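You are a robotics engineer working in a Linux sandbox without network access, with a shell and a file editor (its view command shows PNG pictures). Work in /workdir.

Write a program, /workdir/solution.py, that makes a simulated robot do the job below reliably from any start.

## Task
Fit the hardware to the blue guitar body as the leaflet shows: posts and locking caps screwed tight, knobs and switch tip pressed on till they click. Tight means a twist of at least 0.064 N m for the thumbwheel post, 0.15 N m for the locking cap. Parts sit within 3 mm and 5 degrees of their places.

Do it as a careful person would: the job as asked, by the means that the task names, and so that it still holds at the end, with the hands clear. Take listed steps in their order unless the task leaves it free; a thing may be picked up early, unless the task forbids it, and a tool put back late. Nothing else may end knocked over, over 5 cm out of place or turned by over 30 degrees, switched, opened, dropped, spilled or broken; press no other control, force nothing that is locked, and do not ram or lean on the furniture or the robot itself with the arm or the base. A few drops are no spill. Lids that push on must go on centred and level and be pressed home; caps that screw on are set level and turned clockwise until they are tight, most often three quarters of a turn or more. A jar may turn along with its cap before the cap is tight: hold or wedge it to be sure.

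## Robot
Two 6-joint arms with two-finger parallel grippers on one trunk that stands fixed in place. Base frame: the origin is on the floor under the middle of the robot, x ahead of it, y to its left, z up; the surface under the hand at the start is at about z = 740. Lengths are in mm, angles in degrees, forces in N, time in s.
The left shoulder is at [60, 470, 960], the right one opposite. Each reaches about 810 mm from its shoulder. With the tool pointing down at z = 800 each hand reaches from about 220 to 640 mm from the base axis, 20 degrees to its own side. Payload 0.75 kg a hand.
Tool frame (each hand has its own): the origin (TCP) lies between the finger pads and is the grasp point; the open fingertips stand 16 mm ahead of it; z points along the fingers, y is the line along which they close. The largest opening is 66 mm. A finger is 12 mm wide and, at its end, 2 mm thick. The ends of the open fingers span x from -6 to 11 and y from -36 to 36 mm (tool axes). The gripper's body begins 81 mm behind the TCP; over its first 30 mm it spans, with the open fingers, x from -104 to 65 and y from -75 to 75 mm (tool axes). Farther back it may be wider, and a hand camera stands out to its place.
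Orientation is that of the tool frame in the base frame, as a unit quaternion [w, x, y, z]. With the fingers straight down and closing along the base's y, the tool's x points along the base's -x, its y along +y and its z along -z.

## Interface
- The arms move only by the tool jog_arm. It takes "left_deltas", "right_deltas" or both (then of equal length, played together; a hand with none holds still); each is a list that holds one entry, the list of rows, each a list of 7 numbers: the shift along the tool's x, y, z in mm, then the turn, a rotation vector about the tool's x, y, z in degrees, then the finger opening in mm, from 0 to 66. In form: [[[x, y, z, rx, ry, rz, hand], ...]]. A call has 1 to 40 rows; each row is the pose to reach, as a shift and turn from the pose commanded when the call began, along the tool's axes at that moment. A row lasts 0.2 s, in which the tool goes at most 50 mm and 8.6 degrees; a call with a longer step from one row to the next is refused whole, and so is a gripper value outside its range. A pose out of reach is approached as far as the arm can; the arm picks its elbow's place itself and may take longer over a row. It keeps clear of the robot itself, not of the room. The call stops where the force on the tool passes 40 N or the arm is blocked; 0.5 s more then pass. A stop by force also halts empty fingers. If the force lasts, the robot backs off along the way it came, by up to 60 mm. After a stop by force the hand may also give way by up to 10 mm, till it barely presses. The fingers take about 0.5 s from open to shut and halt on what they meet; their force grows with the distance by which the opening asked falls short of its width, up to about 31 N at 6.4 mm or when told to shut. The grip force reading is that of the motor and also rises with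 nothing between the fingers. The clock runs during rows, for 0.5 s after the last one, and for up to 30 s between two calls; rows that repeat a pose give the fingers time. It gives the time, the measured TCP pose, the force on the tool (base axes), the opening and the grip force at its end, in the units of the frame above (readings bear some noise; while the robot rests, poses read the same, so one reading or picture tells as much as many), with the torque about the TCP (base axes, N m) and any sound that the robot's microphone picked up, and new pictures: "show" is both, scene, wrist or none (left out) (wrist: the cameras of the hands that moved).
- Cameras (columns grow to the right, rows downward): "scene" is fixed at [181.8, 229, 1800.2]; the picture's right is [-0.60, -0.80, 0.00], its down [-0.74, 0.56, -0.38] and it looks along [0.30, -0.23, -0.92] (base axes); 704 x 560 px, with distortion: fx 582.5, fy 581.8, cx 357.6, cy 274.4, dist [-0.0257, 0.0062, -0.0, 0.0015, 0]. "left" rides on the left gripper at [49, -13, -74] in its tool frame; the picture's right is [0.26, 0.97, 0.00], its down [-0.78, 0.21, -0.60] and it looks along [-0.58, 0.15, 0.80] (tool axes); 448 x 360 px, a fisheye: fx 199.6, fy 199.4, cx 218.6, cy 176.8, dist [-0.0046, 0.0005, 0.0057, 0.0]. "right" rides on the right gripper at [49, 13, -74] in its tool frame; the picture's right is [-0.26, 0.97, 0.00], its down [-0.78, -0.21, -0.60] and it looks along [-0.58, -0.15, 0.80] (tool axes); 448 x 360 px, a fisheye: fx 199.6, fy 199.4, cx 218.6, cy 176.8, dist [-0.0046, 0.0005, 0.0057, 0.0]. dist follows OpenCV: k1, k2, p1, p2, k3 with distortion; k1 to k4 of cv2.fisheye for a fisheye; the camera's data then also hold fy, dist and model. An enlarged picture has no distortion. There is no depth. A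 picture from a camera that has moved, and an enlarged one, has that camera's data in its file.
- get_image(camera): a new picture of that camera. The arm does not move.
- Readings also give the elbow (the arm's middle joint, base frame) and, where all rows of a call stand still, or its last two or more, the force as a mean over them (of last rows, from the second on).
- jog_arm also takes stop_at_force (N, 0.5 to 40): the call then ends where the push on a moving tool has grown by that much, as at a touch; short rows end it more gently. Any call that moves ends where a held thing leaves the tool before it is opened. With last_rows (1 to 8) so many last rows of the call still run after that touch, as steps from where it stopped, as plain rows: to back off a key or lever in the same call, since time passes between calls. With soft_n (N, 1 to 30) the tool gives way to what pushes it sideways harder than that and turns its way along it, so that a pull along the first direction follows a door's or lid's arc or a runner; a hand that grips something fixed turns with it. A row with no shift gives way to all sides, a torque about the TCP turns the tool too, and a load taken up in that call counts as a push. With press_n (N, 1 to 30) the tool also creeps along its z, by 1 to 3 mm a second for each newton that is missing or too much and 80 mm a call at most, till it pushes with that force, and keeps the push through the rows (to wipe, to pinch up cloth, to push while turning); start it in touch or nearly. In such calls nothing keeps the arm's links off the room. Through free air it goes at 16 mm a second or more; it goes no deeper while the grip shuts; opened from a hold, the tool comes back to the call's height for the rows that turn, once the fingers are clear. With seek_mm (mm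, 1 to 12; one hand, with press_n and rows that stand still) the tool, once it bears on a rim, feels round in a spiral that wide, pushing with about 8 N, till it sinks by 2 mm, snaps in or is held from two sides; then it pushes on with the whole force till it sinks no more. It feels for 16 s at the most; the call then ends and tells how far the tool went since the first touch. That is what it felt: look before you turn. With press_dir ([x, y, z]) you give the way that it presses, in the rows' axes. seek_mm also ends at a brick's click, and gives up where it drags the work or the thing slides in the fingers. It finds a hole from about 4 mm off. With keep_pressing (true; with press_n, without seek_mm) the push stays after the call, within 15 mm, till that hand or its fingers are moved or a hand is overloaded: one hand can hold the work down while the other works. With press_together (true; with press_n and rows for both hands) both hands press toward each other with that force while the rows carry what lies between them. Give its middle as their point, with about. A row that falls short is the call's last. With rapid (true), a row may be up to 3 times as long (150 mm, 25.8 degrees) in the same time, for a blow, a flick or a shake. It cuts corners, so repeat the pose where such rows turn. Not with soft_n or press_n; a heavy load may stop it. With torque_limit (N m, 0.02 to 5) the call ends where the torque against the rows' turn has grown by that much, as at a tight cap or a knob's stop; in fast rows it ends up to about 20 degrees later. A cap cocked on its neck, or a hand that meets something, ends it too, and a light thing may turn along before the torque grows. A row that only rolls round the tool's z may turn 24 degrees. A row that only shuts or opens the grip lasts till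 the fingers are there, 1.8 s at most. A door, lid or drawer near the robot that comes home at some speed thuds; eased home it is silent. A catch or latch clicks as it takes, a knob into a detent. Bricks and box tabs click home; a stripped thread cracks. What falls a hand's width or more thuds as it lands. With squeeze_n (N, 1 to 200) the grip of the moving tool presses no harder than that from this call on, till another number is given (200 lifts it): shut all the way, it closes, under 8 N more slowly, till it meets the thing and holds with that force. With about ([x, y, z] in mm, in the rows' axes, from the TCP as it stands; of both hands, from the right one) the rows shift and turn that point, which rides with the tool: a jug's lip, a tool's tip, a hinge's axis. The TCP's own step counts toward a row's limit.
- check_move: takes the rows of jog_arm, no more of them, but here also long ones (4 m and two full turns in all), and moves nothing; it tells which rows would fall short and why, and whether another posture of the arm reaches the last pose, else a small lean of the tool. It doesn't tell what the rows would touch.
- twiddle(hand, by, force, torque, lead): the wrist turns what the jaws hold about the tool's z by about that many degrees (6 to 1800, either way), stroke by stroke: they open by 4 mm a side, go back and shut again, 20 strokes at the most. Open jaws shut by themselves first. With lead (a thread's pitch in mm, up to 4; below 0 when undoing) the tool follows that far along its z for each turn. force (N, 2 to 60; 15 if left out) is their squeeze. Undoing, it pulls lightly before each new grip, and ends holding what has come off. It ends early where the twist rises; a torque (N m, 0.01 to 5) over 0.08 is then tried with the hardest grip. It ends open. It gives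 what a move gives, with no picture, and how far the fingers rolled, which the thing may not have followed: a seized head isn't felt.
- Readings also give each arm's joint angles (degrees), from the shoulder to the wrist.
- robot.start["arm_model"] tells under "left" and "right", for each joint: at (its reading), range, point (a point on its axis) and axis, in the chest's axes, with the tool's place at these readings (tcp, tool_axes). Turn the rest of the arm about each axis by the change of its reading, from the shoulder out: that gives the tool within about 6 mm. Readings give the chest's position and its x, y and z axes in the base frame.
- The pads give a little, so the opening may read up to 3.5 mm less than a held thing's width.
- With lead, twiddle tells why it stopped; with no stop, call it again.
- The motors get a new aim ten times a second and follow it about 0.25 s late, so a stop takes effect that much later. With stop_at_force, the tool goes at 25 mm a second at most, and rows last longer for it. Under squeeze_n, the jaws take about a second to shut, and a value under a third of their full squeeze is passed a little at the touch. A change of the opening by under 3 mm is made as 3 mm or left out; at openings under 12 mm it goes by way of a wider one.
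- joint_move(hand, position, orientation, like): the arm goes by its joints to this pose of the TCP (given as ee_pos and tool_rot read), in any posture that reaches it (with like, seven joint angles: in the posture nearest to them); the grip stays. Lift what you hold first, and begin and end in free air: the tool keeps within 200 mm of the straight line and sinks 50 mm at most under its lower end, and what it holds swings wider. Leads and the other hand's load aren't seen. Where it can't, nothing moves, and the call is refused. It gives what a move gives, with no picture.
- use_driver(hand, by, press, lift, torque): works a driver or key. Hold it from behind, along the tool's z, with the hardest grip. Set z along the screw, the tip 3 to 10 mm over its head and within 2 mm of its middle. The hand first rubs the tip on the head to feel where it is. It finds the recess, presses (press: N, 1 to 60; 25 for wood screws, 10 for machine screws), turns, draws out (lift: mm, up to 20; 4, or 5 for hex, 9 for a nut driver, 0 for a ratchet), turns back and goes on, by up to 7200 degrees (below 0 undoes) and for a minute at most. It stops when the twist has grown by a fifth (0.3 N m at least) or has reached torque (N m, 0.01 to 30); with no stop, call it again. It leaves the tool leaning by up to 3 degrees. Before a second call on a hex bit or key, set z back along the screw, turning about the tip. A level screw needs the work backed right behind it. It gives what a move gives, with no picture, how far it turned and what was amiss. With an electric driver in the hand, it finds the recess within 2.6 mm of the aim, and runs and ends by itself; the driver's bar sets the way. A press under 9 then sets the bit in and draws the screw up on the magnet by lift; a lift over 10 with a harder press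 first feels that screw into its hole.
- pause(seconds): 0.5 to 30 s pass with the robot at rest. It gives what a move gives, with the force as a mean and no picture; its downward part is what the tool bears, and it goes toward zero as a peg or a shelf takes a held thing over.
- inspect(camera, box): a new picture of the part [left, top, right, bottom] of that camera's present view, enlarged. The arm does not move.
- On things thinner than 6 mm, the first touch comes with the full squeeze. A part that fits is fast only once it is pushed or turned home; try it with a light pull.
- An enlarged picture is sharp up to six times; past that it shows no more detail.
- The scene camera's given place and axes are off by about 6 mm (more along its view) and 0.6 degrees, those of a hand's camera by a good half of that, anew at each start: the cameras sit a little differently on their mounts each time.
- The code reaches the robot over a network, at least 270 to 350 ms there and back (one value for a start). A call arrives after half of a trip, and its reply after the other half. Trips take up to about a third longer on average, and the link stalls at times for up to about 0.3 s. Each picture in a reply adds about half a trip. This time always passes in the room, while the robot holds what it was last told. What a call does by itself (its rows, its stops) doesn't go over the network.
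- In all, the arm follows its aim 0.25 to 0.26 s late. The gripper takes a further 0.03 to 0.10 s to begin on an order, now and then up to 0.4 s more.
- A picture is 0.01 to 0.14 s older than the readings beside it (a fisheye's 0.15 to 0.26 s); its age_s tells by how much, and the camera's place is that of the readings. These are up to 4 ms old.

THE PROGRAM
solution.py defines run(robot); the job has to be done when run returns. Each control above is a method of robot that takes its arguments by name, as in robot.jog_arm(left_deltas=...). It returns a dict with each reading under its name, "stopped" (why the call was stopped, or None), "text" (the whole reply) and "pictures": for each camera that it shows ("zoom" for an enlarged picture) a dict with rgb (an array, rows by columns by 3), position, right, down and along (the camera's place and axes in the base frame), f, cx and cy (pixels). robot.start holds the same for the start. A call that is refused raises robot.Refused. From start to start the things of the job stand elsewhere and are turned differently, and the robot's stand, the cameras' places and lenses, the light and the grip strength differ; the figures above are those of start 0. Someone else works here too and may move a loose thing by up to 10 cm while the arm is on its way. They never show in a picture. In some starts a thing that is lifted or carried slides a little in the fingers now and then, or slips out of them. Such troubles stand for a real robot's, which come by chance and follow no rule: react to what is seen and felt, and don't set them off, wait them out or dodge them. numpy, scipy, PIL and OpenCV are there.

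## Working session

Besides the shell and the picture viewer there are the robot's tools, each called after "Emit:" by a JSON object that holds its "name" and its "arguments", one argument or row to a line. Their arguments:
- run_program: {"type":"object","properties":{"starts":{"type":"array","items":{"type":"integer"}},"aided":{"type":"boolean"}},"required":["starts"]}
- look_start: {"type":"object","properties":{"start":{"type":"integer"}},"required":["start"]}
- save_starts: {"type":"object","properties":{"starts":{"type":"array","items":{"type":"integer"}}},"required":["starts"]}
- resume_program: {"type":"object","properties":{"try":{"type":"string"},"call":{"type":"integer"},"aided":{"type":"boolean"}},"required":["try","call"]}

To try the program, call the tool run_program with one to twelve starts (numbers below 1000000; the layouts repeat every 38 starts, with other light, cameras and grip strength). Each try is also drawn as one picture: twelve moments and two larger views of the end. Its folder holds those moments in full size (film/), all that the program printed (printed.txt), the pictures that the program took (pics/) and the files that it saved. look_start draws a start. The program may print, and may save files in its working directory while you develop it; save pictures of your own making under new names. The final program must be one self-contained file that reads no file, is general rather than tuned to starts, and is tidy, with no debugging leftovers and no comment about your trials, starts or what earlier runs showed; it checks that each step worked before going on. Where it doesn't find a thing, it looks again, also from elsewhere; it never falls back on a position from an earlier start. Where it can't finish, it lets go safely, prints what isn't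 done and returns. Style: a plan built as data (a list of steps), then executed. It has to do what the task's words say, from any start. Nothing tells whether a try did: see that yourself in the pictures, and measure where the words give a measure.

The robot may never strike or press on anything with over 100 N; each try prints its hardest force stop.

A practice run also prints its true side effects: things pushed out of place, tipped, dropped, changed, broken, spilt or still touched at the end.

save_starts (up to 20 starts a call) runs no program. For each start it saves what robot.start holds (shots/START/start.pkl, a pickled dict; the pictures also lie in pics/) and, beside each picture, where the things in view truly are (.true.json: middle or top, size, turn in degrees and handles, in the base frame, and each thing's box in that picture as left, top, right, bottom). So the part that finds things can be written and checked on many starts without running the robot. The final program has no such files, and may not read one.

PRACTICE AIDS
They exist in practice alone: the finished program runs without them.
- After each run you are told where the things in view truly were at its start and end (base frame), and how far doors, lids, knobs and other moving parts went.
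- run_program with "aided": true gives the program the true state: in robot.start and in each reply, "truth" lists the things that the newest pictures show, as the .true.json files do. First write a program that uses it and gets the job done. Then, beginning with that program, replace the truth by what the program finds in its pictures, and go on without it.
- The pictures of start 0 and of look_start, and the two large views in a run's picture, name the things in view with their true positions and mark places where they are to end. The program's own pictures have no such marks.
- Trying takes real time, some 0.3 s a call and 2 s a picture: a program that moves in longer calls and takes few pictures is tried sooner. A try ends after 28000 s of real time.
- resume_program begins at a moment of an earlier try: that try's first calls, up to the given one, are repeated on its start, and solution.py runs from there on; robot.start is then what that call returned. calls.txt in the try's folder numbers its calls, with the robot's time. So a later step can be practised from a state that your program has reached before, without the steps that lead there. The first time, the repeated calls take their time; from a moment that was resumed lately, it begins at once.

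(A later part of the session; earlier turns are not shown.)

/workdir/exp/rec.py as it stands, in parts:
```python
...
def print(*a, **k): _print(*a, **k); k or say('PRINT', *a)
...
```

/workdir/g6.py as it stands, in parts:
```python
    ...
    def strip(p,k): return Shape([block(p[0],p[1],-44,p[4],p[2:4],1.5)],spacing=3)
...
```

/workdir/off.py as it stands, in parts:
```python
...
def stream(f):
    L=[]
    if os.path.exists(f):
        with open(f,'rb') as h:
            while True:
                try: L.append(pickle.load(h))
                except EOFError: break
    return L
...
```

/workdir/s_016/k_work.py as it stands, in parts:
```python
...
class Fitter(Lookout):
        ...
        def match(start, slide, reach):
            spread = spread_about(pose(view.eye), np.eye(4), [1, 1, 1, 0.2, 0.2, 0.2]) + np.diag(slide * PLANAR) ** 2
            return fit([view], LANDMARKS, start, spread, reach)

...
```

Emit:
{"name": "run_program", "arguments": {
  "starts": [30,10,31,4,0,1],
  "aided": true
}}

```text
start 30: the program ran to its end; ended at 920 s after 428 calls; force stops 0; side effects: none; picture: runs/017_start30/film.png
truly, at the start (base frame, mm): black humbucker pickup middle [597.0, 375.0, 762.0], turned -90.0 degrees; pickup ring middle [464.0, 373.0, 752.0], turned 111.0 degrees; cream humbucker pickup middle [615.0, 312.0, 762.0], turned -69.0 degrees; pickup ring middle [507.0, 282.0, 752.0], turned -100.0 degrees; guitar bridge middle [587.0, -275.0, 755.0], turned -90.0 degrees; brass saddle middle [575.0, 231.0, 756.0], turned -127.0 degrees; brass saddle middle [343.0, 245.0, 756.0], turned 106.0 degrees; brass saddle middle [451.0, 234.0, 756.0], turned 120.0 degrees; brass saddle middle [637.0, 238.0, 756.0], turned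 -18.0 degrees; brass saddle middle [682.0, 232.0, 747.0], turned 125.0 degrees; brass saddle middle [532.0, 341.0, 756.0], turned 79.0 degrees; tailpiece middle [435.0, -368.0, 755.0], turned -47.0 degrees; thumbwheel post middle [477.0, -263.0, 767.0], turned -90.0 degrees; locking cap middle [522.0, -312.0, 755.0], turned -50.0 degrees; thumbwheel post middle [610.0, -328.0, 760.0], turned 167.0 degrees; locking cap middle [432.0, -450.0, 746.0], turned -105.0 degrees
truly, at the end (base frame, mm): black humbucker pickup middle [597.0, 375.0, 762.0], turned -90.0 degrees; pickup ring middle [464.0, 373.0, 752.0], turned 111.0 degrees; cream humbucker pickup middle [615.0, 312.0, 762.0], turned -69.0 degrees; pickup ring middle [507.0, 282.0, 752.0], turned -100.0 degrees; guitar bridge middle [587.0, -275.0, 755.0], turned -90.0 degrees; brass saddle middle [575.0, 231.0, 756.0], turned -127.0 degrees; brass saddle middle [343.0, 245.0, 756.0], turned 106.0 degrees; brass saddle middle [451.0, 234.0, 756.0], turned 120.0 degrees; brass saddle middle [637.0, 238.0, 756.0], turned -18.0 degrees; brass saddle middle [682.0, 232.0, 747.0], turned 125.0 degrees; brass saddle middle [532.0, 341.0, 756.0], turned 79.0 degrees; tailpiece middle [492.0, 87.0, 801.0], turned 90.0 degrees; thumbwheel post middle [477.0, -263.0, 767.0], turned -90.0 degrees; locking cap middle [449.0, 88.0, 814.0], turned -136.0 degrees; thumbwheel post middle [609.0, -330.0, 760.0], turned -134.0 degrees; locking cap middle [432.0, -450.0, 746.0], turned -105.0 degrees

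start 10: the program ran to its end; ended at 1059 s after 519 calls; force stops 0; side effects: none; picture: runs/017_start10/film.png
truly, at the start (base frame, mm): black humbucker pickup middle [607.0, 286.0, 762.0], turned 175.0 degrees; pickup ring middle [472.0, 325.0, 752.0], turned -90.0 degrees; cream humbucker pickup middle [690.0, 212.0, 759.0], turned 135.0 degrees; pickup ring middle [498.0, 229.0, 752.0], turned -157.0 degrees; guitar bridge middle [308.0, -377.0, 750.0], turned -175.0 degrees; brass saddle middle [422.0, 187.0, 756.0], turned -10.0 degrees; brass saddle middle [536.0, 301.0, 756.0], turned 172.0 degrees; brass saddle middle [409.0, 335.0, 756.0], turned -86.0 degrees; brass saddle middle [335.0, 323.0, 756.0], turned -66.0 degrees; brass saddle middle [564.0, 269.0, 756.0], turned 3.0 degrees; brass saddle middle [559.0, 227.0, 756.0], turned -115.0 degrees; tailpiece middle [587.0, -415.0, 755.0], turned -90.0 degrees; thumbwheel post middle [609.0, -342.0, 760.0], turned 46.0 degrees; locking cap middle [650.0, -303.0, 755.0], turned -15.0 degrees; thumbwheel post middle [500.0, -363.0, 759.0], turned 24.0 degrees; locking cap middle [528.0, -501.0, 746.0], turned 81.0 degrees
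truly, at the end (base frame, mm): black humbucker pickup middle [607.0, 286.0, 762.0], turned 175.0 degrees; pickup ring middle [472.0, 325.0, 752.0], turned -90.0 degrees; cream humbucker pickup middle [691.0, 212.0, 758.0], turned 136.0 degrees; pickup ring middle [498.0, 229.0, 752.0], turned -157.0 degrees; guitar bridge middle [310.0, -377.0, 746.0], turned -177.0 degrees; brass saddle middle [422.0, 187.0, 756.0], turned -10.0 degrees; brass saddle middle [536.0, 301.0, 756.0], turned 172.0 degrees; brass saddle middle [409.0, 335.0, 756.0], turned -86.0 degrees; brass saddle middle [335.0, 323.0, 756.0], turned -66.0 degrees; brass saddle middle [564.0, 269.0, 756.0], turned 2.0 degrees; brass saddle middle [559.0, 227.0, 756.0], turned -115.0 degrees; tailpiece middle [491.0, 37.0, 801.0], turned -90.0 degrees; thumbwheel post middle [609.0, -343.0, 760.0], turned 46.0 degrees; locking cap middle [449.0, 37.0, 814.0], turned -21.0 degrees; thumbwheel post middle [500.0, -363.0, 759.0], turned 24.0 degrees; locking cap middle [528.0, -501.0, 746.0], turned 81.0 degrees

start 31: the program ran to its end; ended at 951 s after 443 calls; force stops 0; side effects: none; picture: runs/017_start31/film.png
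truly, at the start (base frame, mm): black humbucker pickup middle [624.0, 348.0, 760.0], turned 59.0 degrees; pickup ring middle [422.0, 325.0, 752.0], turned -90.0 degrees; cream humbucker pickup middle [594.0, 235.0, 762.0], turned 82.0 degrees; pickup ring middle [409.0, 186.0, 752.0], turned -101.0 degrees; guitar bridge middle [624.0, -367.0, 753.0], turned -132.0 degrees; brass saddle middle [521.0, 288.0, 756.0], turned 147.0 degrees; brass saddle middle [295.0, 182.0, 756.0], turned -119.0 degrees; brass saddle middle [338.0, 188.0, 756.0], turned -48.0 degrees; brass saddle middle [295.0, 338.0, 756.0], turned -177.0 degrees; brass saddle middle [443.0, 261.0, 756.0], turned 52.0 degrees; brass saddle middle [361.0, 259.0, 756.0], turned -164.0 degrees; tailpiece middle [506.0, -383.0, 755.0], turned -89.0 degrees; thumbwheel post middle [529.0, -428.0, 760.0], turned -32.0 degrees; locking cap middle [332.0, -413.0, 755.0], turned 177.0 degrees; thumbwheel post middle [403.0, -368.0, 760.0], turned -173.0 degrees; locking cap middle [263.0, -214.0, 750.0], turned 135.0 degrees
truly, at the end (base frame, mm): black humbucker pickup middle [626.0, 348.0, 760.0], turned 60.0 degrees; pickup ring middle [422.0, 325.0, 752.0], turned -90.0 degrees; cream humbucker pickup middle [594.0, 235.0, 762.0], turned 82.0 degrees; pickup ring middle [409.0, 186.0, 752.0], turned -102.0 degrees; guitar bridge middle [625.0, -367.0, 753.0], turned -132.0 degrees; brass saddle middle [521.0, 288.0, 756.0], turned 147.0 degrees; brass saddle middle [295.0, 182.0, 756.0], turned -119.0 degrees; brass saddle middle [338.0, 188.0, 756.0], turned -48.0 degrees; brass saddle middle [295.0, 338.0, 756.0], turned -177.0 degrees; brass saddle middle [443.0, 261.0, 756.0], turned 52.0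 degrees; brass saddle middle [361.0, 259.0, 756.0], turned -164.0 degrees; tailpiece middle [441.0, 38.0, 801.0], turned 89.0 degrees; thumbwheel post middle [531.0, -427.0, 760.0], turned 28.0 degrees; locking cap middle [399.0, 39.0, 814.0], turned -6.0 degrees; thumbwheel post middle [402.0, -367.0, 760.0], turned 148.0 degrees; locking cap middle [262.0, -214.0, 750.0], turned 136.0 degrees

start 4: the program ran to its end; ended at 1175 s after 550 calls; force stops 0; side effects: none; picture: runs/017_start4/film.png
truly, at the start (base frame, mm): black humbucker pickup middle [618.0, 381.0, 762.0], turned -29.0 degrees; pickup ring middle [740.0, 350.0, 749.0], turned -97.0 degrees; cream humbucker pickup middle [686.0, 268.0, 762.0], turned -164.0 degrees; pickup ring middle [546.0, 259.0, 752.0], turned -128.0 degrees; guitar bridge middle [673.0, -276.0, 755.0], turned 80.0 degrees; brass saddle middle [443.0, 269.0, 756.0], turned 18.0 degrees; brass saddle middle [396.0, 254.0, 756.0], turned -100.0 degrees; brass saddle middle [499.0, 364.0, 756.0], turned 48.0 degrees; brass saddle middle [390.0, 303.0, 756.0], turned -168.0 degrees; brass saddle middle [674.0, 353.0, 756.0], turned 103.0 degrees; brass saddle middle [460.0, 389.0, 756.0], turned -66.0 degrees; tailpiece middle [690.0, -379.0, 755.0], turned 22.0 degrees; thumbwheel post middle [623.0, -370.0, 760.0], turned 96.0 degrees; locking cap middle [722.0, -224.0, 750.0], turned 18.0 degrees; thumbwheel post middle [440.0, -284.0, 760.0], turned 94.0 degrees; locking cap middle [358.0, -399.0, 750.0], turned 88.0 degrees
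truly, at the end (base frame, mm): black humbucker pickup middle [618.0, 381.0, 762.0], turned -29.0 degrees; pickup ring middle [741.0, 350.0, 749.0], turned -97.0 degrees; cream humbucker pickup middle [686.0, 268.0, 762.0], turned -164.0 degrees; pickup ring middle [546.0, 259.0, 752.0], turned -128.0 degrees; guitar bridge middle [673.0, -276.0, 755.0], turned 80.0 degrees; brass saddle middle [443.0, 269.0, 756.0], turned 18.0 degrees; brass saddle middle [396.0, 254.0, 756.0], turned -100.0 degrees; brass saddle middle [499.0, 364.0, 756.0], turned 48.0 degrees; brass saddle middle [390.0, 303.0, 756.0], turned -168.0 degrees; brass saddle middle [674.0, 353.0, 756.0], turned 103.0 degrees; brass saddle middle [460.0, 389.0, 756.0], turned -66.0 degrees; tailpiece middle [539.0, 89.0, 801.0], turned -89.0 degrees; thumbwheel post middle [623.0, -367.0, 760.0], turned 89.0 degrees; thumbwheel post middle [440.0, -282.0, 760.0], turned 87.0 degrees; locking cap middle [496.0, 88.0, 814.0], turned 162.0 degrees; black control knob middle [382.0, -322.0, 757.0], turned 35.0 degrees
locking cap at (-43, 92): it is not where it was; looking again

start 0: the program ran to its end; ended at 926 s after 429 calls; force stops 0; side effects: none; picture: runs/017_start0/film.png
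truly, at the start (base frame, mm): black humbucker pickup middle [640.0, 252.0, 758.0], turned -79.0 degrees; pickup ring middle [423.0, 391.0, 752.0], turned 22.0 degrees; cream humbucker pickup middle [637.0, 371.0, 753.0], turned 5.0 degrees; pickup ring middle [402.0, 255.0, 752.0], turned 150.0 degrees; guitar bridge middle [526.0, -266.0, 755.0], turned 77.0 degrees; brass saddle middle [282.0, 307.0, 756.0], turned 144.0 degrees; brass saddle middle [358.0, 346.0, 756.0], turned 12.0 degrees; brass saddle middle [487.0, 353.0, 756.0], turned -94.0 degrees; brass saddle middle [511.0, 242.0, 756.0], turned -165.0 degrees; brass saddle middle [565.0, 346.0, 756.0], turned -38.0 degrees; brass saddle middle [489.0, 276.0, 756.0], turned 59.0 degrees; tailpiece middle [537.0, -325.0, 755.0], turned -70.0 degrees; thumbwheel post middle [640.0, -327.0, 751.0], turned -69.0 degrees; locking cap middle [610.0, -375.0, 755.0], turned 99.0 degrees; thumbwheel post middle [317.0, -303.0, 760.0], turned 66.0 degrees; locking cap middle [513.0, -434.0, 755.0], turned 47.0 degrees
truly, at the end (base frame, mm): black humbucker pickup middle [641.0, 252.0, 758.0], turned -79.0 degrees; pickup ring middle [423.0, 391.0, 752.0], turned 22.0 degrees; cream humbucker pickup middle [637.0, 371.0, 753.0], turned 5.0 degrees; pickup ring middle [402.0, 255.0, 752.0], turned 149.0 degrees; guitar bridge middle [526.0, -266.0, 755.0], turned 76.0 degrees; brass saddle middle [282.0, 307.0, 756.0], turned 144.0 degrees; brass saddle middle [358.0, 346.0, 756.0], turned 12.0 degrees; brass saddle middle [487.0, 353.0, 756.0], turned -95.0 degrees; brass saddle middle [511.0, 242.0, 756.0], turned -165.0 degrees; brass saddle middle [565.0, 346.0, 756.0], turned -38.0 degrees; brass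 saddle middle [489.0, 276.0, 756.0], turned 59.0 degrees; tailpiece middle [442.0, 86.0, 801.0], turned 90.0 degrees; thumbwheel post middle [640.0, -327.0, 751.0], turned -69.0 degrees; locking cap middle [399.0, 87.0, 814.0], turned -132.0 degrees; thumbwheel post middle [318.0, -302.0, 760.0], turned 53.0 degrees; locking cap middle [513.0, -434.0, 755.0], turned 47.0 degrees

start 1: the program ran to its end; ended at 940 s after 438 calls; force stops 0; side effects: none; picture: runs/017_start1/film.png
truly, at the start (base frame, mm): black humbucker pickup middle [686.0, 362.0, 759.0], turned 101.0 degrees; pickup ring middle [673.0, 255.0, 751.0], turned 82.0 degrees; cream humbucker pickup middle [532.0, 272.0, 762.0], turned 50.0 degrees; pickup ring middle [441.0, 283.0, 752.0], turned -171.0 degrees; guitar bridge middle [636.0, -276.0, 755.0], turned -126.0 degrees; brass saddle middle [349.0, 397.0, 756.0], turned 102.0 degrees; brass saddle middle [555.0, 341.0, 756.0], turned -138.0 degrees; brass saddle middle [333.0, 260.0, 756.0], turned 95.0 degrees; brass saddle middle [613.0, 332.0, 756.0], turned -94.0 degrees; brass saddle middle [391.0, 292.0, 756.0], turned 125.0 degrees; brass saddle middle [380.0, 395.0, 756.0], turned -168.0 degrees; tailpiece middle [612.0, -364.0, 755.0], turned 119.0 degrees; thumbwheel post middle [496.0, -355.0, 760.0], turned 52.0 degrees; locking cap middle [385.0, -269.0, 755.0], turned -153.0 degrees; thumbwheel post middle [517.0, -281.0, 760.0], turned -17.0 degrees; locking cap middle [414.0, -433.0, 755.0], turned -66.0 degrees
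truly, at the end (base frame, mm): black humbucker pickup middle [688.0, 362.0, 759.0], turned 100.0 degrees; pickup ring middle [674.0, 255.0, 751.0], turned 82.0 degrees; cream humbucker pickup middle [532.0, 272.0, 762.0], turned 50.0 degrees; pickup ring middle [441.0, 283.0, 752.0], turned -171.0 degrees; guitar bridge middle [636.0, -276.0, 755.0], turned -126.0 degrees; brass saddle middle [349.0, 397.0, 756.0], turned 102.0 degrees; brass saddle middle [555.0, 341.0, 756.0], turned -138.0 degrees; brass saddle middle [333.0, 260.0, 756.0], turned 95.0 degrees; brass saddle middle [613.0, 332.0, 756.0], turned -94.0 degrees; brass saddle middle [391.0, 292.0, 756.0], turned 125.0 degrees; brass saddle middle [380.0, 395.0, 756.0], turned -168.0 degrees; tailpiece middle [486.0, 93.0, 801.0], turned -90.0 degrees; thumbwheel post middle [498.0, -354.0, 760.0], turned 16.0 degrees; locking cap middle [385.0, -269.0, 755.0], turned -153.0 degrees; locking cap middle [443.0, 94.0, 814.0], turned 91.0 degrees; black control knob middle [324.0, -354.0, 757.0], turned -132.0 degrees
locking cap at (-43, 92): it is not where it was; looking again
```

```bash
cd /workdir; for s in 30 0; do echo == $s; grep "EXP\|TWIDDLE\|REFUSED\|Trace\|Error" runs/017_start$s/dev.txt | cut -c1-900; done
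```

```text
== 30
[130 277] EXP set (-107.0, 818.0)
[157 415] EXP home yaw 13 z 814 tz 0.06 defl 0.60 w 19.2>19.2 ff 9.0 F [ 1. -0. -0.] ang 59
[165 431] EXP home yaw -38 z 814 tz 0.05 defl 0.17 w 19.2>19.2 ff 9.1 F [-2.  1. -2.] ang 60
[169 440] EXP home yaw -92 z 814 tz 0.07 defl 0.37 w 19.2>19.0 ff 11.8 F [-1. -1. -1.] ang 59
[173 449] EXP home yaw -108 z 814 tz 0.05 defl 0.53 w 19.2>19.4 ff 10.2 F [ 3. -4.  1.] ang 59
[177 458] EXP air yaw nan z nan tz 0.01 defl 0.51 w 26.4>26.4 ff 0.1 F [-2.  3.  0.] ang 29
[181 466] EXP squeeze11 yaw -109 z 814 tz 0.07 defl 0.48 w 19.2>19.2 ff 11.4 F [-4.  2. -1.] ang 30
[185 473] EXP squeeze16 yaw -113 z 814 tz 0.15 defl 0.76 w 19.2>19.2 ff 14.1 F [-2.  1. -0.] ang 29
[190 482] EXP squeeze21 yaw -116 z 814 tz 0.11 defl 1.09 w 18.8>18.8 ff 18.2 F [ 2. -3.  0.] ang 29
[194 489] EXP squeeze200 yaw -120 z 814 tz 0.14 defl 0.89 w 18.6>18.8 ff 24.4 F [-2.  1. -3.] ang 29
[198 496] EXP squeeze200 yaw -121 z 814 tz 0.06 defl 0.75 w 18.6>18.8 ff 24.0 F [-3.  2. -2.] ang 29
[202 503] EXP squeeze200 yaw -122 z 814 tz 0.14 defl 0.71 w 18.6>18.8 ff 23.8 F [-2.  1. -3.] ang 29
[212 519] EXP back yaw -121 z 814 tz -0.21 defl -1.00 w 18.8>18.8 ff 24.0 F [ 4. -4. -3.] ang 24
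[217 529] EXP wide yaw -122 z 814 tz 0.17 defl 1.32 w 18.6>18.8 ff 23.6 F [-3.  3. -0.] ang 43
[222 538] EXP wide yaw -122 z 814 tz 0.08 defl 0.95 w 18.6>18.8 ff 24.7 F [ 2. -2. -0.] ang 29
[228 548] EXP back yaw -122 z 814 tz -0.13 defl -1.01 w 18.8>18.8 ff 24.2 F [ 3. -1.  0.] ang 24
[233 558] EXP plain yaw -122 z 814 tz 0.13 defl 1.21 w 18.6>18.8 ff 24.2 F [-2.  1. -0.] ang 44
[237 565] EXP plain yaw -122 z 814 tz 0.10 defl 0.60 w 18.6>18.8 ff 24.0 F [ 1. -1.  2.] ang 30
[245 577] EXP back yaw -122 z 814 tz -0.18 defl -1.43 w 18.8>18.8 ff 24.0 F [ 3. -2. -1.] ang 23
[251 590] EXP tilt yaw -123 z 814 tz 0.17 defl 1.43 w 19.2>19.2 ff 24.2 F [-5.  3.  2.] ang 44
[257 602] EXP tilt yaw -123 z 814 tz 0.10 defl 0.94 w 19.2>19.2 ff 23.9 F [-4.  3.  3.] ang 30
[262 611] EXP back yaw -123 z 814 tz -0.16 defl -1.28 w 18.8>18.8 ff 24.3 F [ 3. -2. -0.] ang 24
[269 624] EXP deep yaw -131 z 814 tz 0.23 defl 1.91 w 18.6>18.4 ff 23.5 F [-0. -1.  7.] ang 43
[274 634] EXP deep yaw -136 z 814 tz 0.20 defl 1.60 w 18.8>18.8 ff 24.3 F [-4.  3. -2.] ang 29
[282 646] EXP back yaw -136 z 814 tz -0.18 defl -1.14 w 18.8>18.8 ff 23.9 F [ 1.  1. -0.] ang 24
[289 659] EXP y- yaw -136 z 814 tz 0.09 defl 0.98 w 18.8>18.8 ff 24.3 F [ 6. -5. -1.] ang 44
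[295 670] EXP y- yaw -136 z 814 tz 0.18 defl 1.26 w 18.8>18.8 ff 24.0 F [ 5. -5. -2.] ang 28
[300 678] EXP back yaw -136 z 814 tz -0.12 defl -1.25 w 18.8>18.8 ff 24.2 F [-0.  0.  0.] ang 24
[306 690] EXP high yaw -136 z 814 tz 0.13 defl 1.15 w 18.8>18.8 ff 24.2 F [-0. -2.  1.] ang 44
[311 700] EXP high yaw -136 z 814 tz 0.15 defl 1.22 w 18.8>18.8 ff 23.6 F [-3.  1.  1.] ang 29
[317 709] EXP back yaw -136 z 814 tz -0.15 defl -1.05 w 18.8>18.8 ff 24.0 F [ 4. -3.  0.] ang 24
[323 720] EXP xoff yaw -136 z 814 tz 0.20 defl 1.45 w 18.8>18.2 ff 23.9 F [-3.  4. -1.] ang 44
[329 730] EXP xoff yaw -136 z 814 tz 0.19 defl 1.66 w 18.8>18.8 ff 24.3 F [ 2. -2.  1.] ang 29
[335 741] EXP back yaw -136 z 814 tz -0.13 defl -1.05 w 18.8>18.8 ff 24.0 F [-1.  0. -0.] ang 23
[342 755] EXP y+ yaw -136 z 814 tz 0.11 defl 1.00 w 18.8>18.8 ff 24.4 F [-7.  4.  3.] ang 45
[347 764] EXP y+ yaw -136 z 814 tz 0.13 defl 1.19 w 18.8>18.8 ff 23.9 F [-5.  3.  2.] ang 29
[353 773] EXP back yaw -136 z 814 tz -0.11 defl -1.32 w 18.8>18.8 ff 24.5 F [ 4. -3.  1.] ang 23
[358 783] EXP hot yaw -136 z 814 tz 0.09 defl 0.86 w 39.8>18.6 ff 23.6 F [ 0.  0. -0.] ang 71
[363 794] EXP hot yaw -136 z 814 tz 0.07 defl 0.72 w 39.6>18.6 ff 23.7 F [ 1. -2. -0.] ang 72
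[369 804] EXP back yaw -136 z 814 tz -0.17 defl -0.98 w 18.8>18.8 ff 24.1 F [ 0.  1. -1.] ang 24
[374 814] EXP xoff- yaw -136 z 814 tz 0.21 defl 1.47 w 18.8>18.4 ff 23.9 F [ 6. -6.  2.] ang 44
[380 825] EXP xoff- yaw -136 z 814 tz 0.20 defl 1.63 w 18.8>18.8 ff 24.4 F [ 1. -1.  1.] ang 29
[386 834] EXP back yaw -136 z 814 tz -0.14 defl -1.12 w 18.8>19.0 ff 23.9 F [-1.  1. -0.] ang 24
[390 841] EXP fast yaw -136 z 814 tz 0.08 defl 1.02 w 18.8>18.8 ff 23.8 F [ 2. -2.  0.] ang 71
[398 855] EXP fast yaw -136 z 814 tz 0.08 defl 1.12 w 18.8>18.8 ff 23.7 F [ 2. -2. -1.] ang 71
[403 864] EXP back yaw -136 z 814 tz -0.13 defl -0.99 w 18.8>18.8 ff 24.2 F [0. 1. 1.] ang 24
[407 876] EXP slow yaw -136 z 814 tz 0.12 defl 1.38 w 18.8>18.6 ff 24.2 F [ 0. -0.  1.] ang 44
[412 888] EXP slow yaw -136 z 814 tz 0.18 defl 1.39 w 18.8>18.8 ff 23.7 F [ 1. -2.  0.] ang 29
[418 896] EXP back yaw -136 z 814 tz -0.13 defl -0.76 w 18.8>18.8 ff 24.0 F [-0.  0. -0.] ang 24
[419 905] TWIDDLE time: 905.4 | left_ee_pos: [448.5, 85.8, 826.5] | left_tool_rot: [0.005, 0.693, 0.721, -0.007] | left_ft_force: [1.4, -1.9, -0.9] | left_mean force: [1.17, -1.35, -1.3] | left_ft_torque: [-0.1, -0.07, 0.02] | left_grip_width: 29.8 | left_finger_force: 0.0 | left_joint angles: [44.4, 47.0, 0.0, 61.4, 0.7, 71.1, -43.5] | left_elbow: [246.0, 288.0, 1121.0] | right_ee_pos: [316.5, -459.2, 1018.8] | right_tool_rot: [0.024, 0.002, 0.999, 0.031] | right_ft_force: [0.5, 0.2, -0.6] | right_mean force: [0.13, -0.04, 0.08] | right_ft_torque: [-0.02, -0.02, 0.01] | right_grip_width: 65.6 | right_finger_force: 0.2 | right_joint angles: [-0.4, -20.6, 0.0, 119.0, 3.7, 78.9, -0.9] | right_elbow: [10.1, -469.9, 1262.1] | chest position: [0.0, 0.
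[427 918] EXP twiddle yaw -136 z 814
== 0
[137 302] EXP set (-115.0, 818.0)
[169 450] EXP home yaw 4 z 814 tz 0.01 defl 0.29 w 19.2>19.2 ff 8.8 F [-0. -0.  0.] ang 60
[173 459] EXP home yaw -55 z 814 tz 0.02 defl 0.67 w 19.2>19.2 ff 8.8 F [ 1. -2.  0.] ang 59
[177 469] EXP home yaw -111 z 814 tz 0.08 defl 0.67 w 19.2>19.2 ff 9.4 F [1. 1. 0.] ang 60
[185 484] EXP home yaw -115 z 814 tz 0.09 defl 0.92 w 19.2>19.2 ff 9.6 F [ 0. -0. -0.] ang 59
[187 490] EXP air yaw nan z nan tz 0.00 defl 0.44 w 26.2>26.2 ff 0.1 F [ 1. -1. -1.] ang 30
[191 497] EXP squeeze11 yaw -115 z 814 tz 0.08 defl 0.87 w 19.2>19.2 ff 9.2 F [-0.  0.  0.] ang 30
[195 504] EXP squeeze16 yaw -118 z 814 tz 0.09 defl 0.82 w 19.0>18.8 ff 14.3 F [-0. -0.  0.] ang 30
[199 511] EXP squeeze21 yaw -122 z 814 tz 0.12 defl 0.95 w 18.8>18.8 ff 18.2 F [ 0. -2.  0.] ang 29
[203 518] EXP squeeze200 yaw -130 z 814 tz 0.15 defl 1.45 w 18.6>18.8 ff 31.1 F [ 1. -1.  1.] ang 29
[207 526] EXP squeeze200 yaw -132 z 814 tz 0.13 defl 1.35 w 18.8>18.8 ff 31.3 F [-1.  0. -1.] ang 29
[212 534] EXP squeeze200 yaw -132 z 814 tz 0.18 defl 1.33 w 18.8>18.8 ff 30.3 F [-3.  2. -0.] ang 29
[219 545] EXP back yaw -125 z 814 tz -0.19 defl -1.31 w 18.8>18.6 ff 30.7 F [-2.  2.  1.] ang 24
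[224 554] EXP xoff yaw -132 z 814 tz 0.08 defl 0.81 w 18.4>17.6 ff 31.5 F [-5.  4.  1.] ang 44
[229 563] EXP xoff yaw -132 z 814 tz 0.17 defl 1.35 w 18.8>18.4 ff 31.3 F [-0.  0.  0.] ang 29
[235 574] EXP back yaw -125 z 814 tz -0.19 defl -1.47 w 18.8>18.6 ff 31.3 F [ 0.  1. -0.] ang 24
[239 586] EXP slow yaw -131 z 814 tz 0.18 defl 1.48 w 18.6>18.6 ff 31.1 F [ 0.  0. -1.] ang 44
[243 596] EXP slow yaw -132 z 814 tz 0.13 defl 1.23 w 18.8>18.8 ff 30.8 F [-1.  0.  0.] ang 29
[249 605] EXP back yaw -125 z 814 tz -0.13 defl -1.22 w 18.8>18.6 ff 30.7 F [-1.  1. -0.] ang 23
[255 615] EXP wide yaw -131 z 814 tz 0.22 defl 1.76 w 18.6>18.6 ff 31.0 F [-2.  0.  0.] ang 44
[262 628] EXP wide yaw -131 z 814 tz 0.14 defl 1.44 w 18.6>18.8 ff 30.3 F [-0.  0.  1.] ang 29
[270 641] EXP back yaw -124 z 814 tz -0.15 defl -1.10 w 18.8>18.6 ff 31.2 F [-1.  0. -0.] ang 24
[274 649] EXP plain yaw -131 z 814 tz 0.19 defl 1.77 w 18.6>18.6 ff 30.9 F [-2.  1.  0.] ang 43
[278 656] EXP plain yaw -132 z 814 tz 0.14 defl 1.54 w 18.8>18.8 ff 31.1 F [ 2. -2. -0.] ang 29
[284 665] EXP back yaw -125 z 814 tz -0.12 defl -1.11 w 18.8>18.6 ff 30.7 F [ 1. -1.  1.] ang 24
[289 675] EXP high yaw -131 z 814 tz 0.18 defl 1.67 w 18.6>18.6 ff 31.0 F [-2.  3. -3.] ang 43
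[294 683] EXP high yaw -132 z 814 tz 0.17 defl 1.36 w 18.8>18.8 ff 30.9 F [-1.  2. -2.] ang 29
[299 692] EXP back yaw -125 z 814 tz -0.16 defl -1.34 w 18.8>18.6 ff 30.9 F [ 2. -2.  1.] ang 24
[304 702] EXP y+ yaw -131 z 814 tz 0.20 defl 1.40 w 18.6>18.6 ff 31.1 F [-5.  3.  0.] ang 44
[309 711] EXP y+ yaw -132 z 814 tz 0.12 defl 0.92 w 18.8>18.8 ff 31.0 F [-3.  2. -3.] ang 30
[315 720] EXP back yaw -125 z 814 tz -0.16 defl -1.69 w 18.8>18.6 ff 31.1 F [ 2. -2.  4.] ang 23
[319 728] EXP hot yaw -132 z 814 tz 0.13 defl 1.09 w 39.6>18.6 ff 30.7 F [-0.  1.  0.] ang 71
[323 736] EXP hot yaw -133 z 814 tz 0.10 defl 1.06 w 39.6>18.6 ff 30.9 F [-1.  0.  0.] ang 71
[331 750] EXP back yaw -126 z 814 tz -0.17 defl -1.07 w 18.8>18.6 ff 31.2 F [0. 1. 1.] ang 24
[336 758] EXP fast yaw -134 z 814 tz 0.13 defl 1.32 w 18.6>18.6 ff 30.3 F [-2.  2. -1.] ang 71
[341 768] EXP fast yaw -135 z 814 tz 0.12 defl 1.31 w 18.8>18.6 ff 31.1 F [ 2. -3. -0.] ang 71
[347 776] EXP back yaw -134 z 814 tz -0.15 defl -1.17 w 18.6>18.8 ff 31.2 F [ 0. -0. -1.] ang 24
[353 788] EXP deep yaw -134 z 814 tz 0.17 defl 1.37 w 18.8>18.6 ff 31.2 F [ 0. -0.  0.] ang 44
[361 801] EXP deep yaw -134 z 814 tz 0.44 defl 3.97 w 18.8>21.2 ff 30.9 F [-3.  3.  0.] ang 26
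[366 810] EXP back yaw -132 z 814 tz -0.21 defl -1.09 w 18.8>18.8 ff 30.7 F [0. 0. 0.] ang 24
[373 824] EXP tilt yaw -133 z 814 tz 0.19 defl 1.58 w 19.4>19.2 ff 30.8 F [-5.  5.  1.] ang 44
[379 834] EXP tilt yaw -133 z 814 tz 0.15 defl 1.44 w 19.6>19.4 ff 31.0 F [-4.  3.  2.] ang 30
[385 844] EXP back yaw -126 z 814 tz -0.21 defl -1.07 w 18.8>18.6 ff 30.6 F [-0.  0.  2.] ang 24
[391 855] EXP xoff- yaw -131 z 814 tz 0.04 defl 0.72 w 18.4>17.2 ff 31.1 F [ 6. -7. -0.] ang 44
[396 864] EXP xoff- yaw -131 z 814 tz 0.21 defl 1.46 w 18.8>18.4 ff 31.1 F [ 3. -4. -1.] ang 29
[401 872] EXP back yaw -124 z 814 tz -0.17 defl -1.42 w 18.8>18.6 ff 31.0 F [ 2. -2.  2.] ang 24
[406 882] EXP y- yaw -131 z 814 tz 0.19 defl 1.23 w 18.6>18.6 ff 30.8 F [ 6. -4. -1.] ang 43
[412 892] EXP y- yaw -131 z 814 tz 0.11 defl 1.20 w 18.8>18.8 ff 30.9 F [2. 0. 3.] ang 28
[418 901] EXP back yaw -124 z 814 tz -0.12 defl -1.13 w 18.8>18.6 ff 30.5 F [ 2. -1.  1.] ang 24
[420 911] TWIDDLE time: 911.0 | left_ee_pos: [400.4, 83.4, 824.7] | left_tool_rot: [0.005, 0.722, 0.691, 0.03] | left_ft_force: [3.1, -3.5, -1.6] | left_mean force: [3.01, -3.8, -1.11] | left_ft_torque: [-0.01, 0.09, 0.0] | left_grip_width: 29.8 | left_finger_force: 0.1 | left_joint angles: [50.0, 40.8, 0.0, 73.8, -3.9, 65.2, -41.0] | left_elbow: [215.1, 284.9, 1148.0] | right_ee_pos: [306.0, -470.5, 1019.0] | right_tool_rot: [-0.011, -0.023, 1.0, -0.003] | right_ft_force: [0.0, -0.3, 0.8] | right_mean force: [-0.25, -0.14, -0.15] | right_ft_torque: [0.01, -0.05, -0.04] | right_grip_width: 65.8 | right_finger_force: 0.0 | right_joint angles: [0.2, -19.9, 0.0, 118.3, -0.4, 83.0, -2.5] | right_elbow: [14.0, -470.0, 1262.1] | chest position: [0.0, -
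[428 924] EXP twiddle yaw -132 z 814
```

```bash
cd /workdir; cat > t43.py <<'E'
import re,sys
from off import *
for s in (30,10,31,4,0,1):
    run=f'runs/017_start{s}'; L=stream(run+'/log.pkl'); out=[]; ref=None
    E=[re.match(r'\[(\d+) \d+\] EXP (\S+) yaw (\S+) z (\S+)(?: tz (\S+) defl (\S+) w (\S+) ff (\S+))?',l) for l in open(run+'/dev.txt')]; E=[e for e in E if e]
    ref=[float(e[3]) for e in E if e[2]=='squeeze11'][0]; last=None
    for e in E:
        if e[2] in('air','home'): continue
        a='%.0f'%((ref-float(e[3])+180)%360-180)
        if e[2].startswith('squeeze'): out.append(f'{float(e[8]):.0f}N:{a}')
        elif e[2]=='back': out.append(f'| ({a})')
        else: out.append((e[2]+' ' if e[2]!=last else '')+a+(f'[{e[5]}]' if e[5] and abs(float(e[5]))>.22 else ''))
        last=e[2]
    print(s,[l.strip()[9:] for l in open(run+'/dev.txt') if 'stroke ' in l],*out)
    for r in L:
        if r[1]=='twiddle': print('   ',[l for l in r[3]['text'].splitlines() if not re.match(r'(left|right|chest|time)',l)])
E
python3 t43.py
```

```text
30 [' stroke left 180 lean 0 tips [-43.    92.    17.42]'] 11N:0 14N:4 18N:7 24N:11 24N:12 24N:13 | (12) wide 13 13 | (13) plain 13 13 | (13) tilt 14 14 | (14) deep 22[0.23] 27 | (27) y- 27 27 | (27) high 27 27 | (27) xoff 27 27 | (27) y+ 27 27 | (27) hot 27 27 | (27) xoff- 27 27 | (27) fast 27 27 | (27) slow 27 27 | (27) twiddle 27
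    ['fingers rolled: 90.0', 'strokes: 2']
10 [' stroke left 180 lean 0 tips [-43.    92.    17.42]'] 10N:0 19N:0 21N:3 21N:3 22N:3 21N:3 | (-22) xoff- -9[0.53] -4 | (-29) hot -1 16 | (11) tilt 11 11 | (11) y- 11 11 | (11) deep 11 11[0.34] | (2) high 2 2 | (2) fast 2 3 | (3) slow 3 4[0.30] | (4) wide 4 4 | (-19) y+ -1 -1 | (-24) plain -2 -1 | (-24) xoff -1 0 | (-25) twiddle 22
    ['fingers rolled: 90.0', 'strokes: 2']
31 [' stroke left 180 lean 0 tips [-43.    92.    17.42]'] 12N:0 14N:4 18N:8 24N:11 24N:12 25N:13 | (12) y- 13 13 | (13) tilt 14 14 | (13) slow 14 15 | (15) deep 15 15 | (15) hot 15 16 | (15) wide 16 16 | (16) xoff 16 16 | (16) y+ 16 16 | (16) fast 16 17 | (16) plain 17 17 | (17) high 17 17 | (17) xoff- 17 17 | (17) twiddle 18
    ['fingers rolled: 90.0', 'strokes: 2']
4 [' stroke left 180 lean 5 tips [-42.78  92.27  17.86]'] 11N:0 13N:3 23N:8 24N:9 23N:10 23N:11 | (9) slow 10 11 | (10) xoff- 10 11 | (11) y+ 11 11 | (11) deep 11 33 | (18) xoff 18 18 | (18) high 18 18 | (18) wide 18 18 | (18) plain 18 18 | (18) fast 18 18 | (18) tilt 18 18 | (18) y- 18 18 | (18) hot 18 19 | (18) twiddle 19
    ['fingers rolled: 90.0', 'strokes: 2']
0 [' stroke left 180 lean 0 tips [-43.    92.    17.42]'] 9N:0 14N:3 18N:7 31N:15 31N:17 30N:17 | (10) xoff 17 17 | (10) slow 16 17 | (10) wide 16 16 | (9) plain 16 17 | (10) high 16 17 | (10) y+ 16 17 | (10) hot 17 18 | (11) fast 19 20 | (19) deep 19 19[0.44] | (17) tilt 18 18 | (11) xoff- 16 16 | (9) y- 16 16 | (9) twiddle 17
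    ['fingers rolled: 90.0', 'strokes: 2']
1 [' stroke left 180 lean 0 tips [-43.    92.    17.42]'] 10N:0 16N:7 19N:9 33N:17 33N:18 33N:19 | (-3) high 18 18[0.24] | (17) tilt 18 18[0.23] | (-3) slow 18 19[0.23] | (-2) plain 18 19 | (-2) xoff 19 20 | (-2) deep 5[0.37] 21 | (21) y+ 21 21[0.26] | (21) hot 22 22[0.25] | (22) y- 22[0.23] 22 | (22) wide 22 23 | (22) fast 23 23[0.23] | (23) xoff- 22 22 | (22) twiddle 22
    ['fingers rolled: 90.0', 'strokes: 2']
```

```bash
cd /workdir; grep "EXP" runs/017_start10/dev.txt | cut -c1-120; grep "EXP.*deep" -B1 -A1 runs/017_start4/dev.txt runs/017_start31/dev.txt runs/017_start1/dev.txt -h | cut -c1-120; sed -n 120,131p s/c_catalogue.py
```

```text
[128 262] EXP set (14.0, 818.0)
[179 446] EXP home yaw 153 z 814 tz 0.02 defl 0.35 w 18.8>18.8 ff 9.6 F [-5.  6. -6.] ang 60
[187 461] EXP home yaw 93 z 814 tz 0.06 defl 0.38 w 18.8>18.8 ff 9.9 F [ 4. -4.  1.] ang 60
[195 477] EXP home yaw 32 z 814 tz 0.02 defl 0.46 w 19.0>19.0 ff 9.8 F [-1.  1.  6.] ang 60
[201 489] EXP home yaw 1 z 814 tz 0.12 defl 1.07 w 18.8>19.0 ff 10.6 F [-2.  1. -5.] ang 59
[208 503] EXP home yaw 1 z 814 tz 0.08 defl 0.76 w 19.0>19.0 ff 10.5 F [ 3. -5.  5.] ang 59
[210 509] EXP air yaw nan z nan tz 0.00 defl 0.14 w 26.0>26.0 ff 0.0 F [-4.  4. -0.] ang 30
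[215 517] EXP squeeze11 yaw 1 z 814 tz 0.08 defl 0.83 w 19.0>19.0 ff 9.6 F [-4.  5. -0.] ang 29
[223 531] EXP squeeze16 yaw 1 z 814 tz 0.31 defl 2.03 w 18.8>21.0 ff 19.0 F [-3.  3.  3.] ang 28
[230 543] EXP squeeze21 yaw -2 z 814 tz 0.15 defl 1.11 w 18.5>18.8 ff 20.7 F [-3.  4.  1.] ang 29
[237 555] EXP squeeze200 yaw -2 z 814 tz 0.12 defl 0.91 w 18.8>18.8 ff 20.8 F [ 2. -1. -0.] ang 29
[245 568] EXP squeeze200 yaw -2 z 814 tz 0.29 defl 2.56 w 18.5>19.3 ff 22.1 F [-7.  8.  6.] ang 28
[253 582] EXP squeeze200 yaw -2 z 814 tz 0.13 defl 1.13 w 18.8>18.8 ff 21.4 F [ 4. -4. -2.] ang 29
[260 593] EXP back yaw 23 z 814 tz -0.01 defl -0.50 w 18.8>18.8 ff 20.9 F [-3.  3. -0.] ang 25
[267 606] EXP xoff- yaw 10 z 814 tz 0.53 defl 3.45 w 18.5>26.6 ff 21.1 F [-7.  9.  5.] ang 41
[273 617] EXP xoff- yaw 5 z 814 tz 0.17 defl 1.30 w 18.8>18.8 ff 20.9 F [-5.  6.  2.] ang 29
[278 625] EXP back yaw 30 z 814 tz -0.07 defl -0.30 w 18.5>18.5 ff 21.2 F [ 5. -4.  2.] ang 25
[282 634] EXP hot yaw 2 z 814 tz 0.12 defl 0.95 w 39.5>19.0 ff 21.0 F [ 3. -3.  1.] ang 71
[289 647] EXP hot yaw -15 z 814 tz 0.07 defl 1.01 w 39.8>18.8 ff 20.9 F [ 5. -5.  1.] ang 71
[296 658] EXP back yaw -10 z 814 tz -0.20 defl -1.91 w 18.8>18.8 ff 20.8 F [ 1. -1. -7.] ang 23
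[302 670] EXP tilt yaw -10 z 814 tz 0.21 defl 1.45 w 19.6>19.3 ff 20.4 F [-5.  5.  0.] ang 45
[310 684] EXP tilt yaw -10 z 814 tz 0.12 defl 0.97 w 19.3>19.6 ff 20.8 F [-5.  6.  4.] ang 29
[316 694] EXP back yaw -10 z 814 tz -0.14 defl -0.95 w 19.0>19.0 ff 21.2 F [-2.  4.  0.] ang 24
[324 709] EXP y- yaw -10 z 814 tz 0.18 defl 1.45 w 18.8>18.8 ff 21.1 F [-2.  4. -8.] ang 43
[333 725] EXP y- yaw -10 z 814 tz 0.11 defl 1.06 w 18.8>19.0 ff 20.8 F [ 7. -8.  0.] ang 28
[343 740] EXP back yaw -10 z 814 tz -0.13 defl -1.09 w 19.0>19.0 ff 20.6 F [-4.  6.  2.] ang 24
[351 755] EXP deep yaw -10 z 814 tz 0.16 defl 1.60 w 18.8>18.8 ff 21.3 F [ 4. -4.  3.] ang 44
[359 769] EXP deep yaw -10 z 814 tz 0.34 defl 2.57 w 18.8>20.2 ff 20.6 F [-5.  5.  6.] ang 28
[368 784] EXP back yaw -1 z 814 tz -0.12 defl -1.36 w 19.0>18.5 ff 21.4 F [-2.  2.  3.] ang 24
[376 799] EXP high yaw -1 z 814 tz 0.07 defl 0.90 w 18.8>19.0 ff 21.0 F [-3.  1.  1.] ang 44
[383 811] EXP high yaw -1 z 814 tz 0.11 defl 0.95 w 18.8>18.8 ff 20.6 F [-4.  6.  1.] ang 29
[391 823] EXP back yaw -1 z 814 tz -0.11 defl -1.21 w 18.8>18.8 ff 21.0 F [-5.  6.  0.] ang 24
[396 833] EXP fast yaw -1 z 814 tz 0.19 defl 1.01 w 18.8>18.8 ff 20.8 F [-3.  4. -0.] ang 71
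[402 844] EXP fast yaw -2 z 814 tz 0.14 defl 1.63 w 18.8>19.0 ff 20.8 F [ 4. -7. -3.] ang 70
[407 852] EXP back yaw -2 z 814 tz -0.16 defl -1.22 w 18.8>18.8 ff 21.5 F [ 0.  0. -1.] ang 24
[411 864] EXP slow yaw -2 z 814 tz 0.12 defl 1.28 w 18.8>18.8 ff 21.1 F [ 3. -5.  1.] ang 44
[419 881] EXP slow yaw -3 z 814 tz 0.30 defl 2.51 w 18.5>20.4 ff 20.9 F [-5.  6.  0.] ang 27
[429 897] EXP back yaw -3 z 814 tz -0.15 defl -1.26 w 18.8>18.8 ff 21.2 F [ 4. -4.  5.] ang 24
[436 909] EXP wide yaw -3 z 814 tz 0.19 defl 1.28 w 18.8>19.0 ff 21.4 F [ 2. -2.  0.] ang 44
[441 917] EXP wide yaw -3 z 814 tz 0.05 defl 0.83 w 18.8>18.8 ff 21.0 F [ 6. -6.  5.] ang 29
[447 927] EXP back yaw 20 z 814 tz -0.06 defl -0.72 w 18.8>18.8 ff 20.8 F [ 4. -5.  4.] ang 24
[453 939] EXP y+ yaw 2 z 814 tz 0.10 defl 1.23 w 18.8>19.0 ff 20.8 F [-2.  0.  4.] ang 44
[460 951] EXP y+ yaw 2 z 814 tz 0.14 defl 1.20 w 18.8>18.8 ff 20.9 F [-6.  5.  1.] ang 29
[467 962] EXP back yaw 25 z 814 tz -0.03 defl -0.49 w 18.8>18.8 ff 20.8 F [ 2. -1.  3.] ang 25
[472 972] EXP plain yaw 3 z 814 tz 0.11 defl 0.75 w 18.8>19.0 ff 20.9 F [ 2. -3.  0.] ang 44
[477 980] EXP plain yaw 2 z 814 tz 0.17 defl 1.21 w 18.8>18.8 ff 20.9 F [-3.  2.  2.] ang 29
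[486 996] EXP back yaw 25 z 814 tz -0.04 defl -0.62 w 20.4>18.8 ff 21.0 F [-4.  6.  0.] ang 23
[493 1009] EXP xoff yaw 2 z 814 tz 0.14 defl 1.40 w 18.8>18.8 ff 21.1 F [ 2. -2.  1.] ang 44
[498 1018] EXP xoff yaw 1 z 814 tz 0.22 defl 1.38 w 18.8>18.2 ff 21.1 F [ 1. -2.  1.] ang 28
[505 1028] EXP back yaw 26 z 814 tz -0.03 defl -0.48 w 18.8>18.5 ff 21.1 F [ 5. -6.  2.] ang 25
[518 1056] EXP twiddle yaw -21 z 814
[356 816]   settle [0.1  0.79 0.3 ] -> [0.1  0.79 0.3 ] [ 0.26  0.24 -0.12] 0 calls
[360 825] EXP deep yaw 170 z 814 tz 0.16 defl 1.24 w 18.6>18.8 ff 22.4 F [ 7. -6.  1.] ang 44
[361 827]   settle [ 0.55 -1.5   6.3 ] -> [ 0.34 -0.12 -0.23] [ 0.27 -0.13  0.09] 1 calls
[365 834] EXP deep yaw 148 z 814 tz 0.21 defl 1.71 w 18.6>18.6 ff 23.2 F [ 7. -6.  0.] ang 28
[366 834]   body [-1.05  0.42 -0.1   0.03 -0.08  0.43] sc 0.88 seen 245
--
[270 634]   settle [ 0.02 -0.08  2.95] -> [ 0.32 -0.61  0.38] [-0.11 -0.12  0.16] 2 calls
[274 642] EXP deep yaw -3 z 814 tz 0.21 defl 1.28 w 18.7>19.0 ff 23.9 F [-1.  0. -0.] ang 44
[275 644]   settle [ 0.92 -1.4   1.54] -> [ 0.22 -0.16  0.63] [ 0.49  0.34 -0.05] 1 calls
[279 650] EXP deep yaw -3 z 814 tz 0.11 defl 1.03 w 18.7>18.8 ff 24.1 F [ 1. -1.  0.] ang 29
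[280 650]   body [ 0.09  1.25 -0.53 -0.02 -0.13 -0.31] sc 0.80 seen 218
--
[302 697]   settle [ 0.47 -0.94  2.14] -> [-0.85  0.89 -0.92] [ 0.41  0.35 -0.24] 1 calls
[306 704] EXP deep yaw 108 z 814 tz 0.37 defl 2.55 w 18.5>20.9 ff 32.9 F [-5.  5.  8.] ang 42
[308 708]   settle [ 0.68 -0.72  2.03] -> [0.43 0.42 0.16] [ 0.02 -0.3  -0.12] 2 calls
[312 715] EXP deep yaw 92 z 814 tz 0.21 defl 1.53 w 18.7>18.3 ff 32.8 F [-3.  1. -2.] ang 28
[313 715]   body [-0.03  3.25 -0.27  0.09 -0.25 -0.23] sc 0.86 seen 325
             for radius, low, high, sides in ((2.3, 0, 9.8, 8), (11, 10.1, 15.6, 20), (2, 15.9, 27, 8))],
            [90 * Y, 47 * Y], [(Y, 22, 0, 10, 15.6), (Y, 4, 0, 19, 26, 0, 5), (Z, 6.1, 4, 5, 10.5, 12.85, 3)],
            odd_rests=[131 * Y])
BRIDGE = Kind('bridge', [block(51, 7.9, 0, 5.7, radius=6.9), block(34.5, 8, 5.7, 11.8, radius=1)], CHROME,
              [0 * Y], [(Y, 16, 33, 0, 12), (Z, 11.8, 8, -6, 6, 5.9, 3)],
              [oblong(4.25, 3.4, 11.8, (x, 0)) for x in POCKETS] + [circle(2.5, 5.7, (x, 0), 16) for x in (43, -43)])
SADDLE = Kind('saddle', [np.vstack([block(3.95, 3.2, 0, 11.3), oblong(3.85, 0.65, 13.9)])], GOLD,
              [0 * Y, 90 * X, 90 * Y], [(Y, 6.4, 4, 3, 11.3), (X, 8, 3, 3, 12), (Z, 13.9, 1, -4, 4, 6.95, 3)])
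TAILPIECE = Kind('tailpiece', [block(53, 8.8, 0, 12.8, radius=7.9)], CHROME,
                 [0 * Y], [(Y, 17.6, 42, 0, 12), (Z, 12.8, 8, -6, 6, 6.4, 3)],
                 [circle(3.9, 12.8, (x, 0), 16) for x in (43, -43)])
CAP = Kind('locking cap', [lathe((9.1, 0), (10.1, 1), (10.1, 10.5), (9, 11.9))],
```

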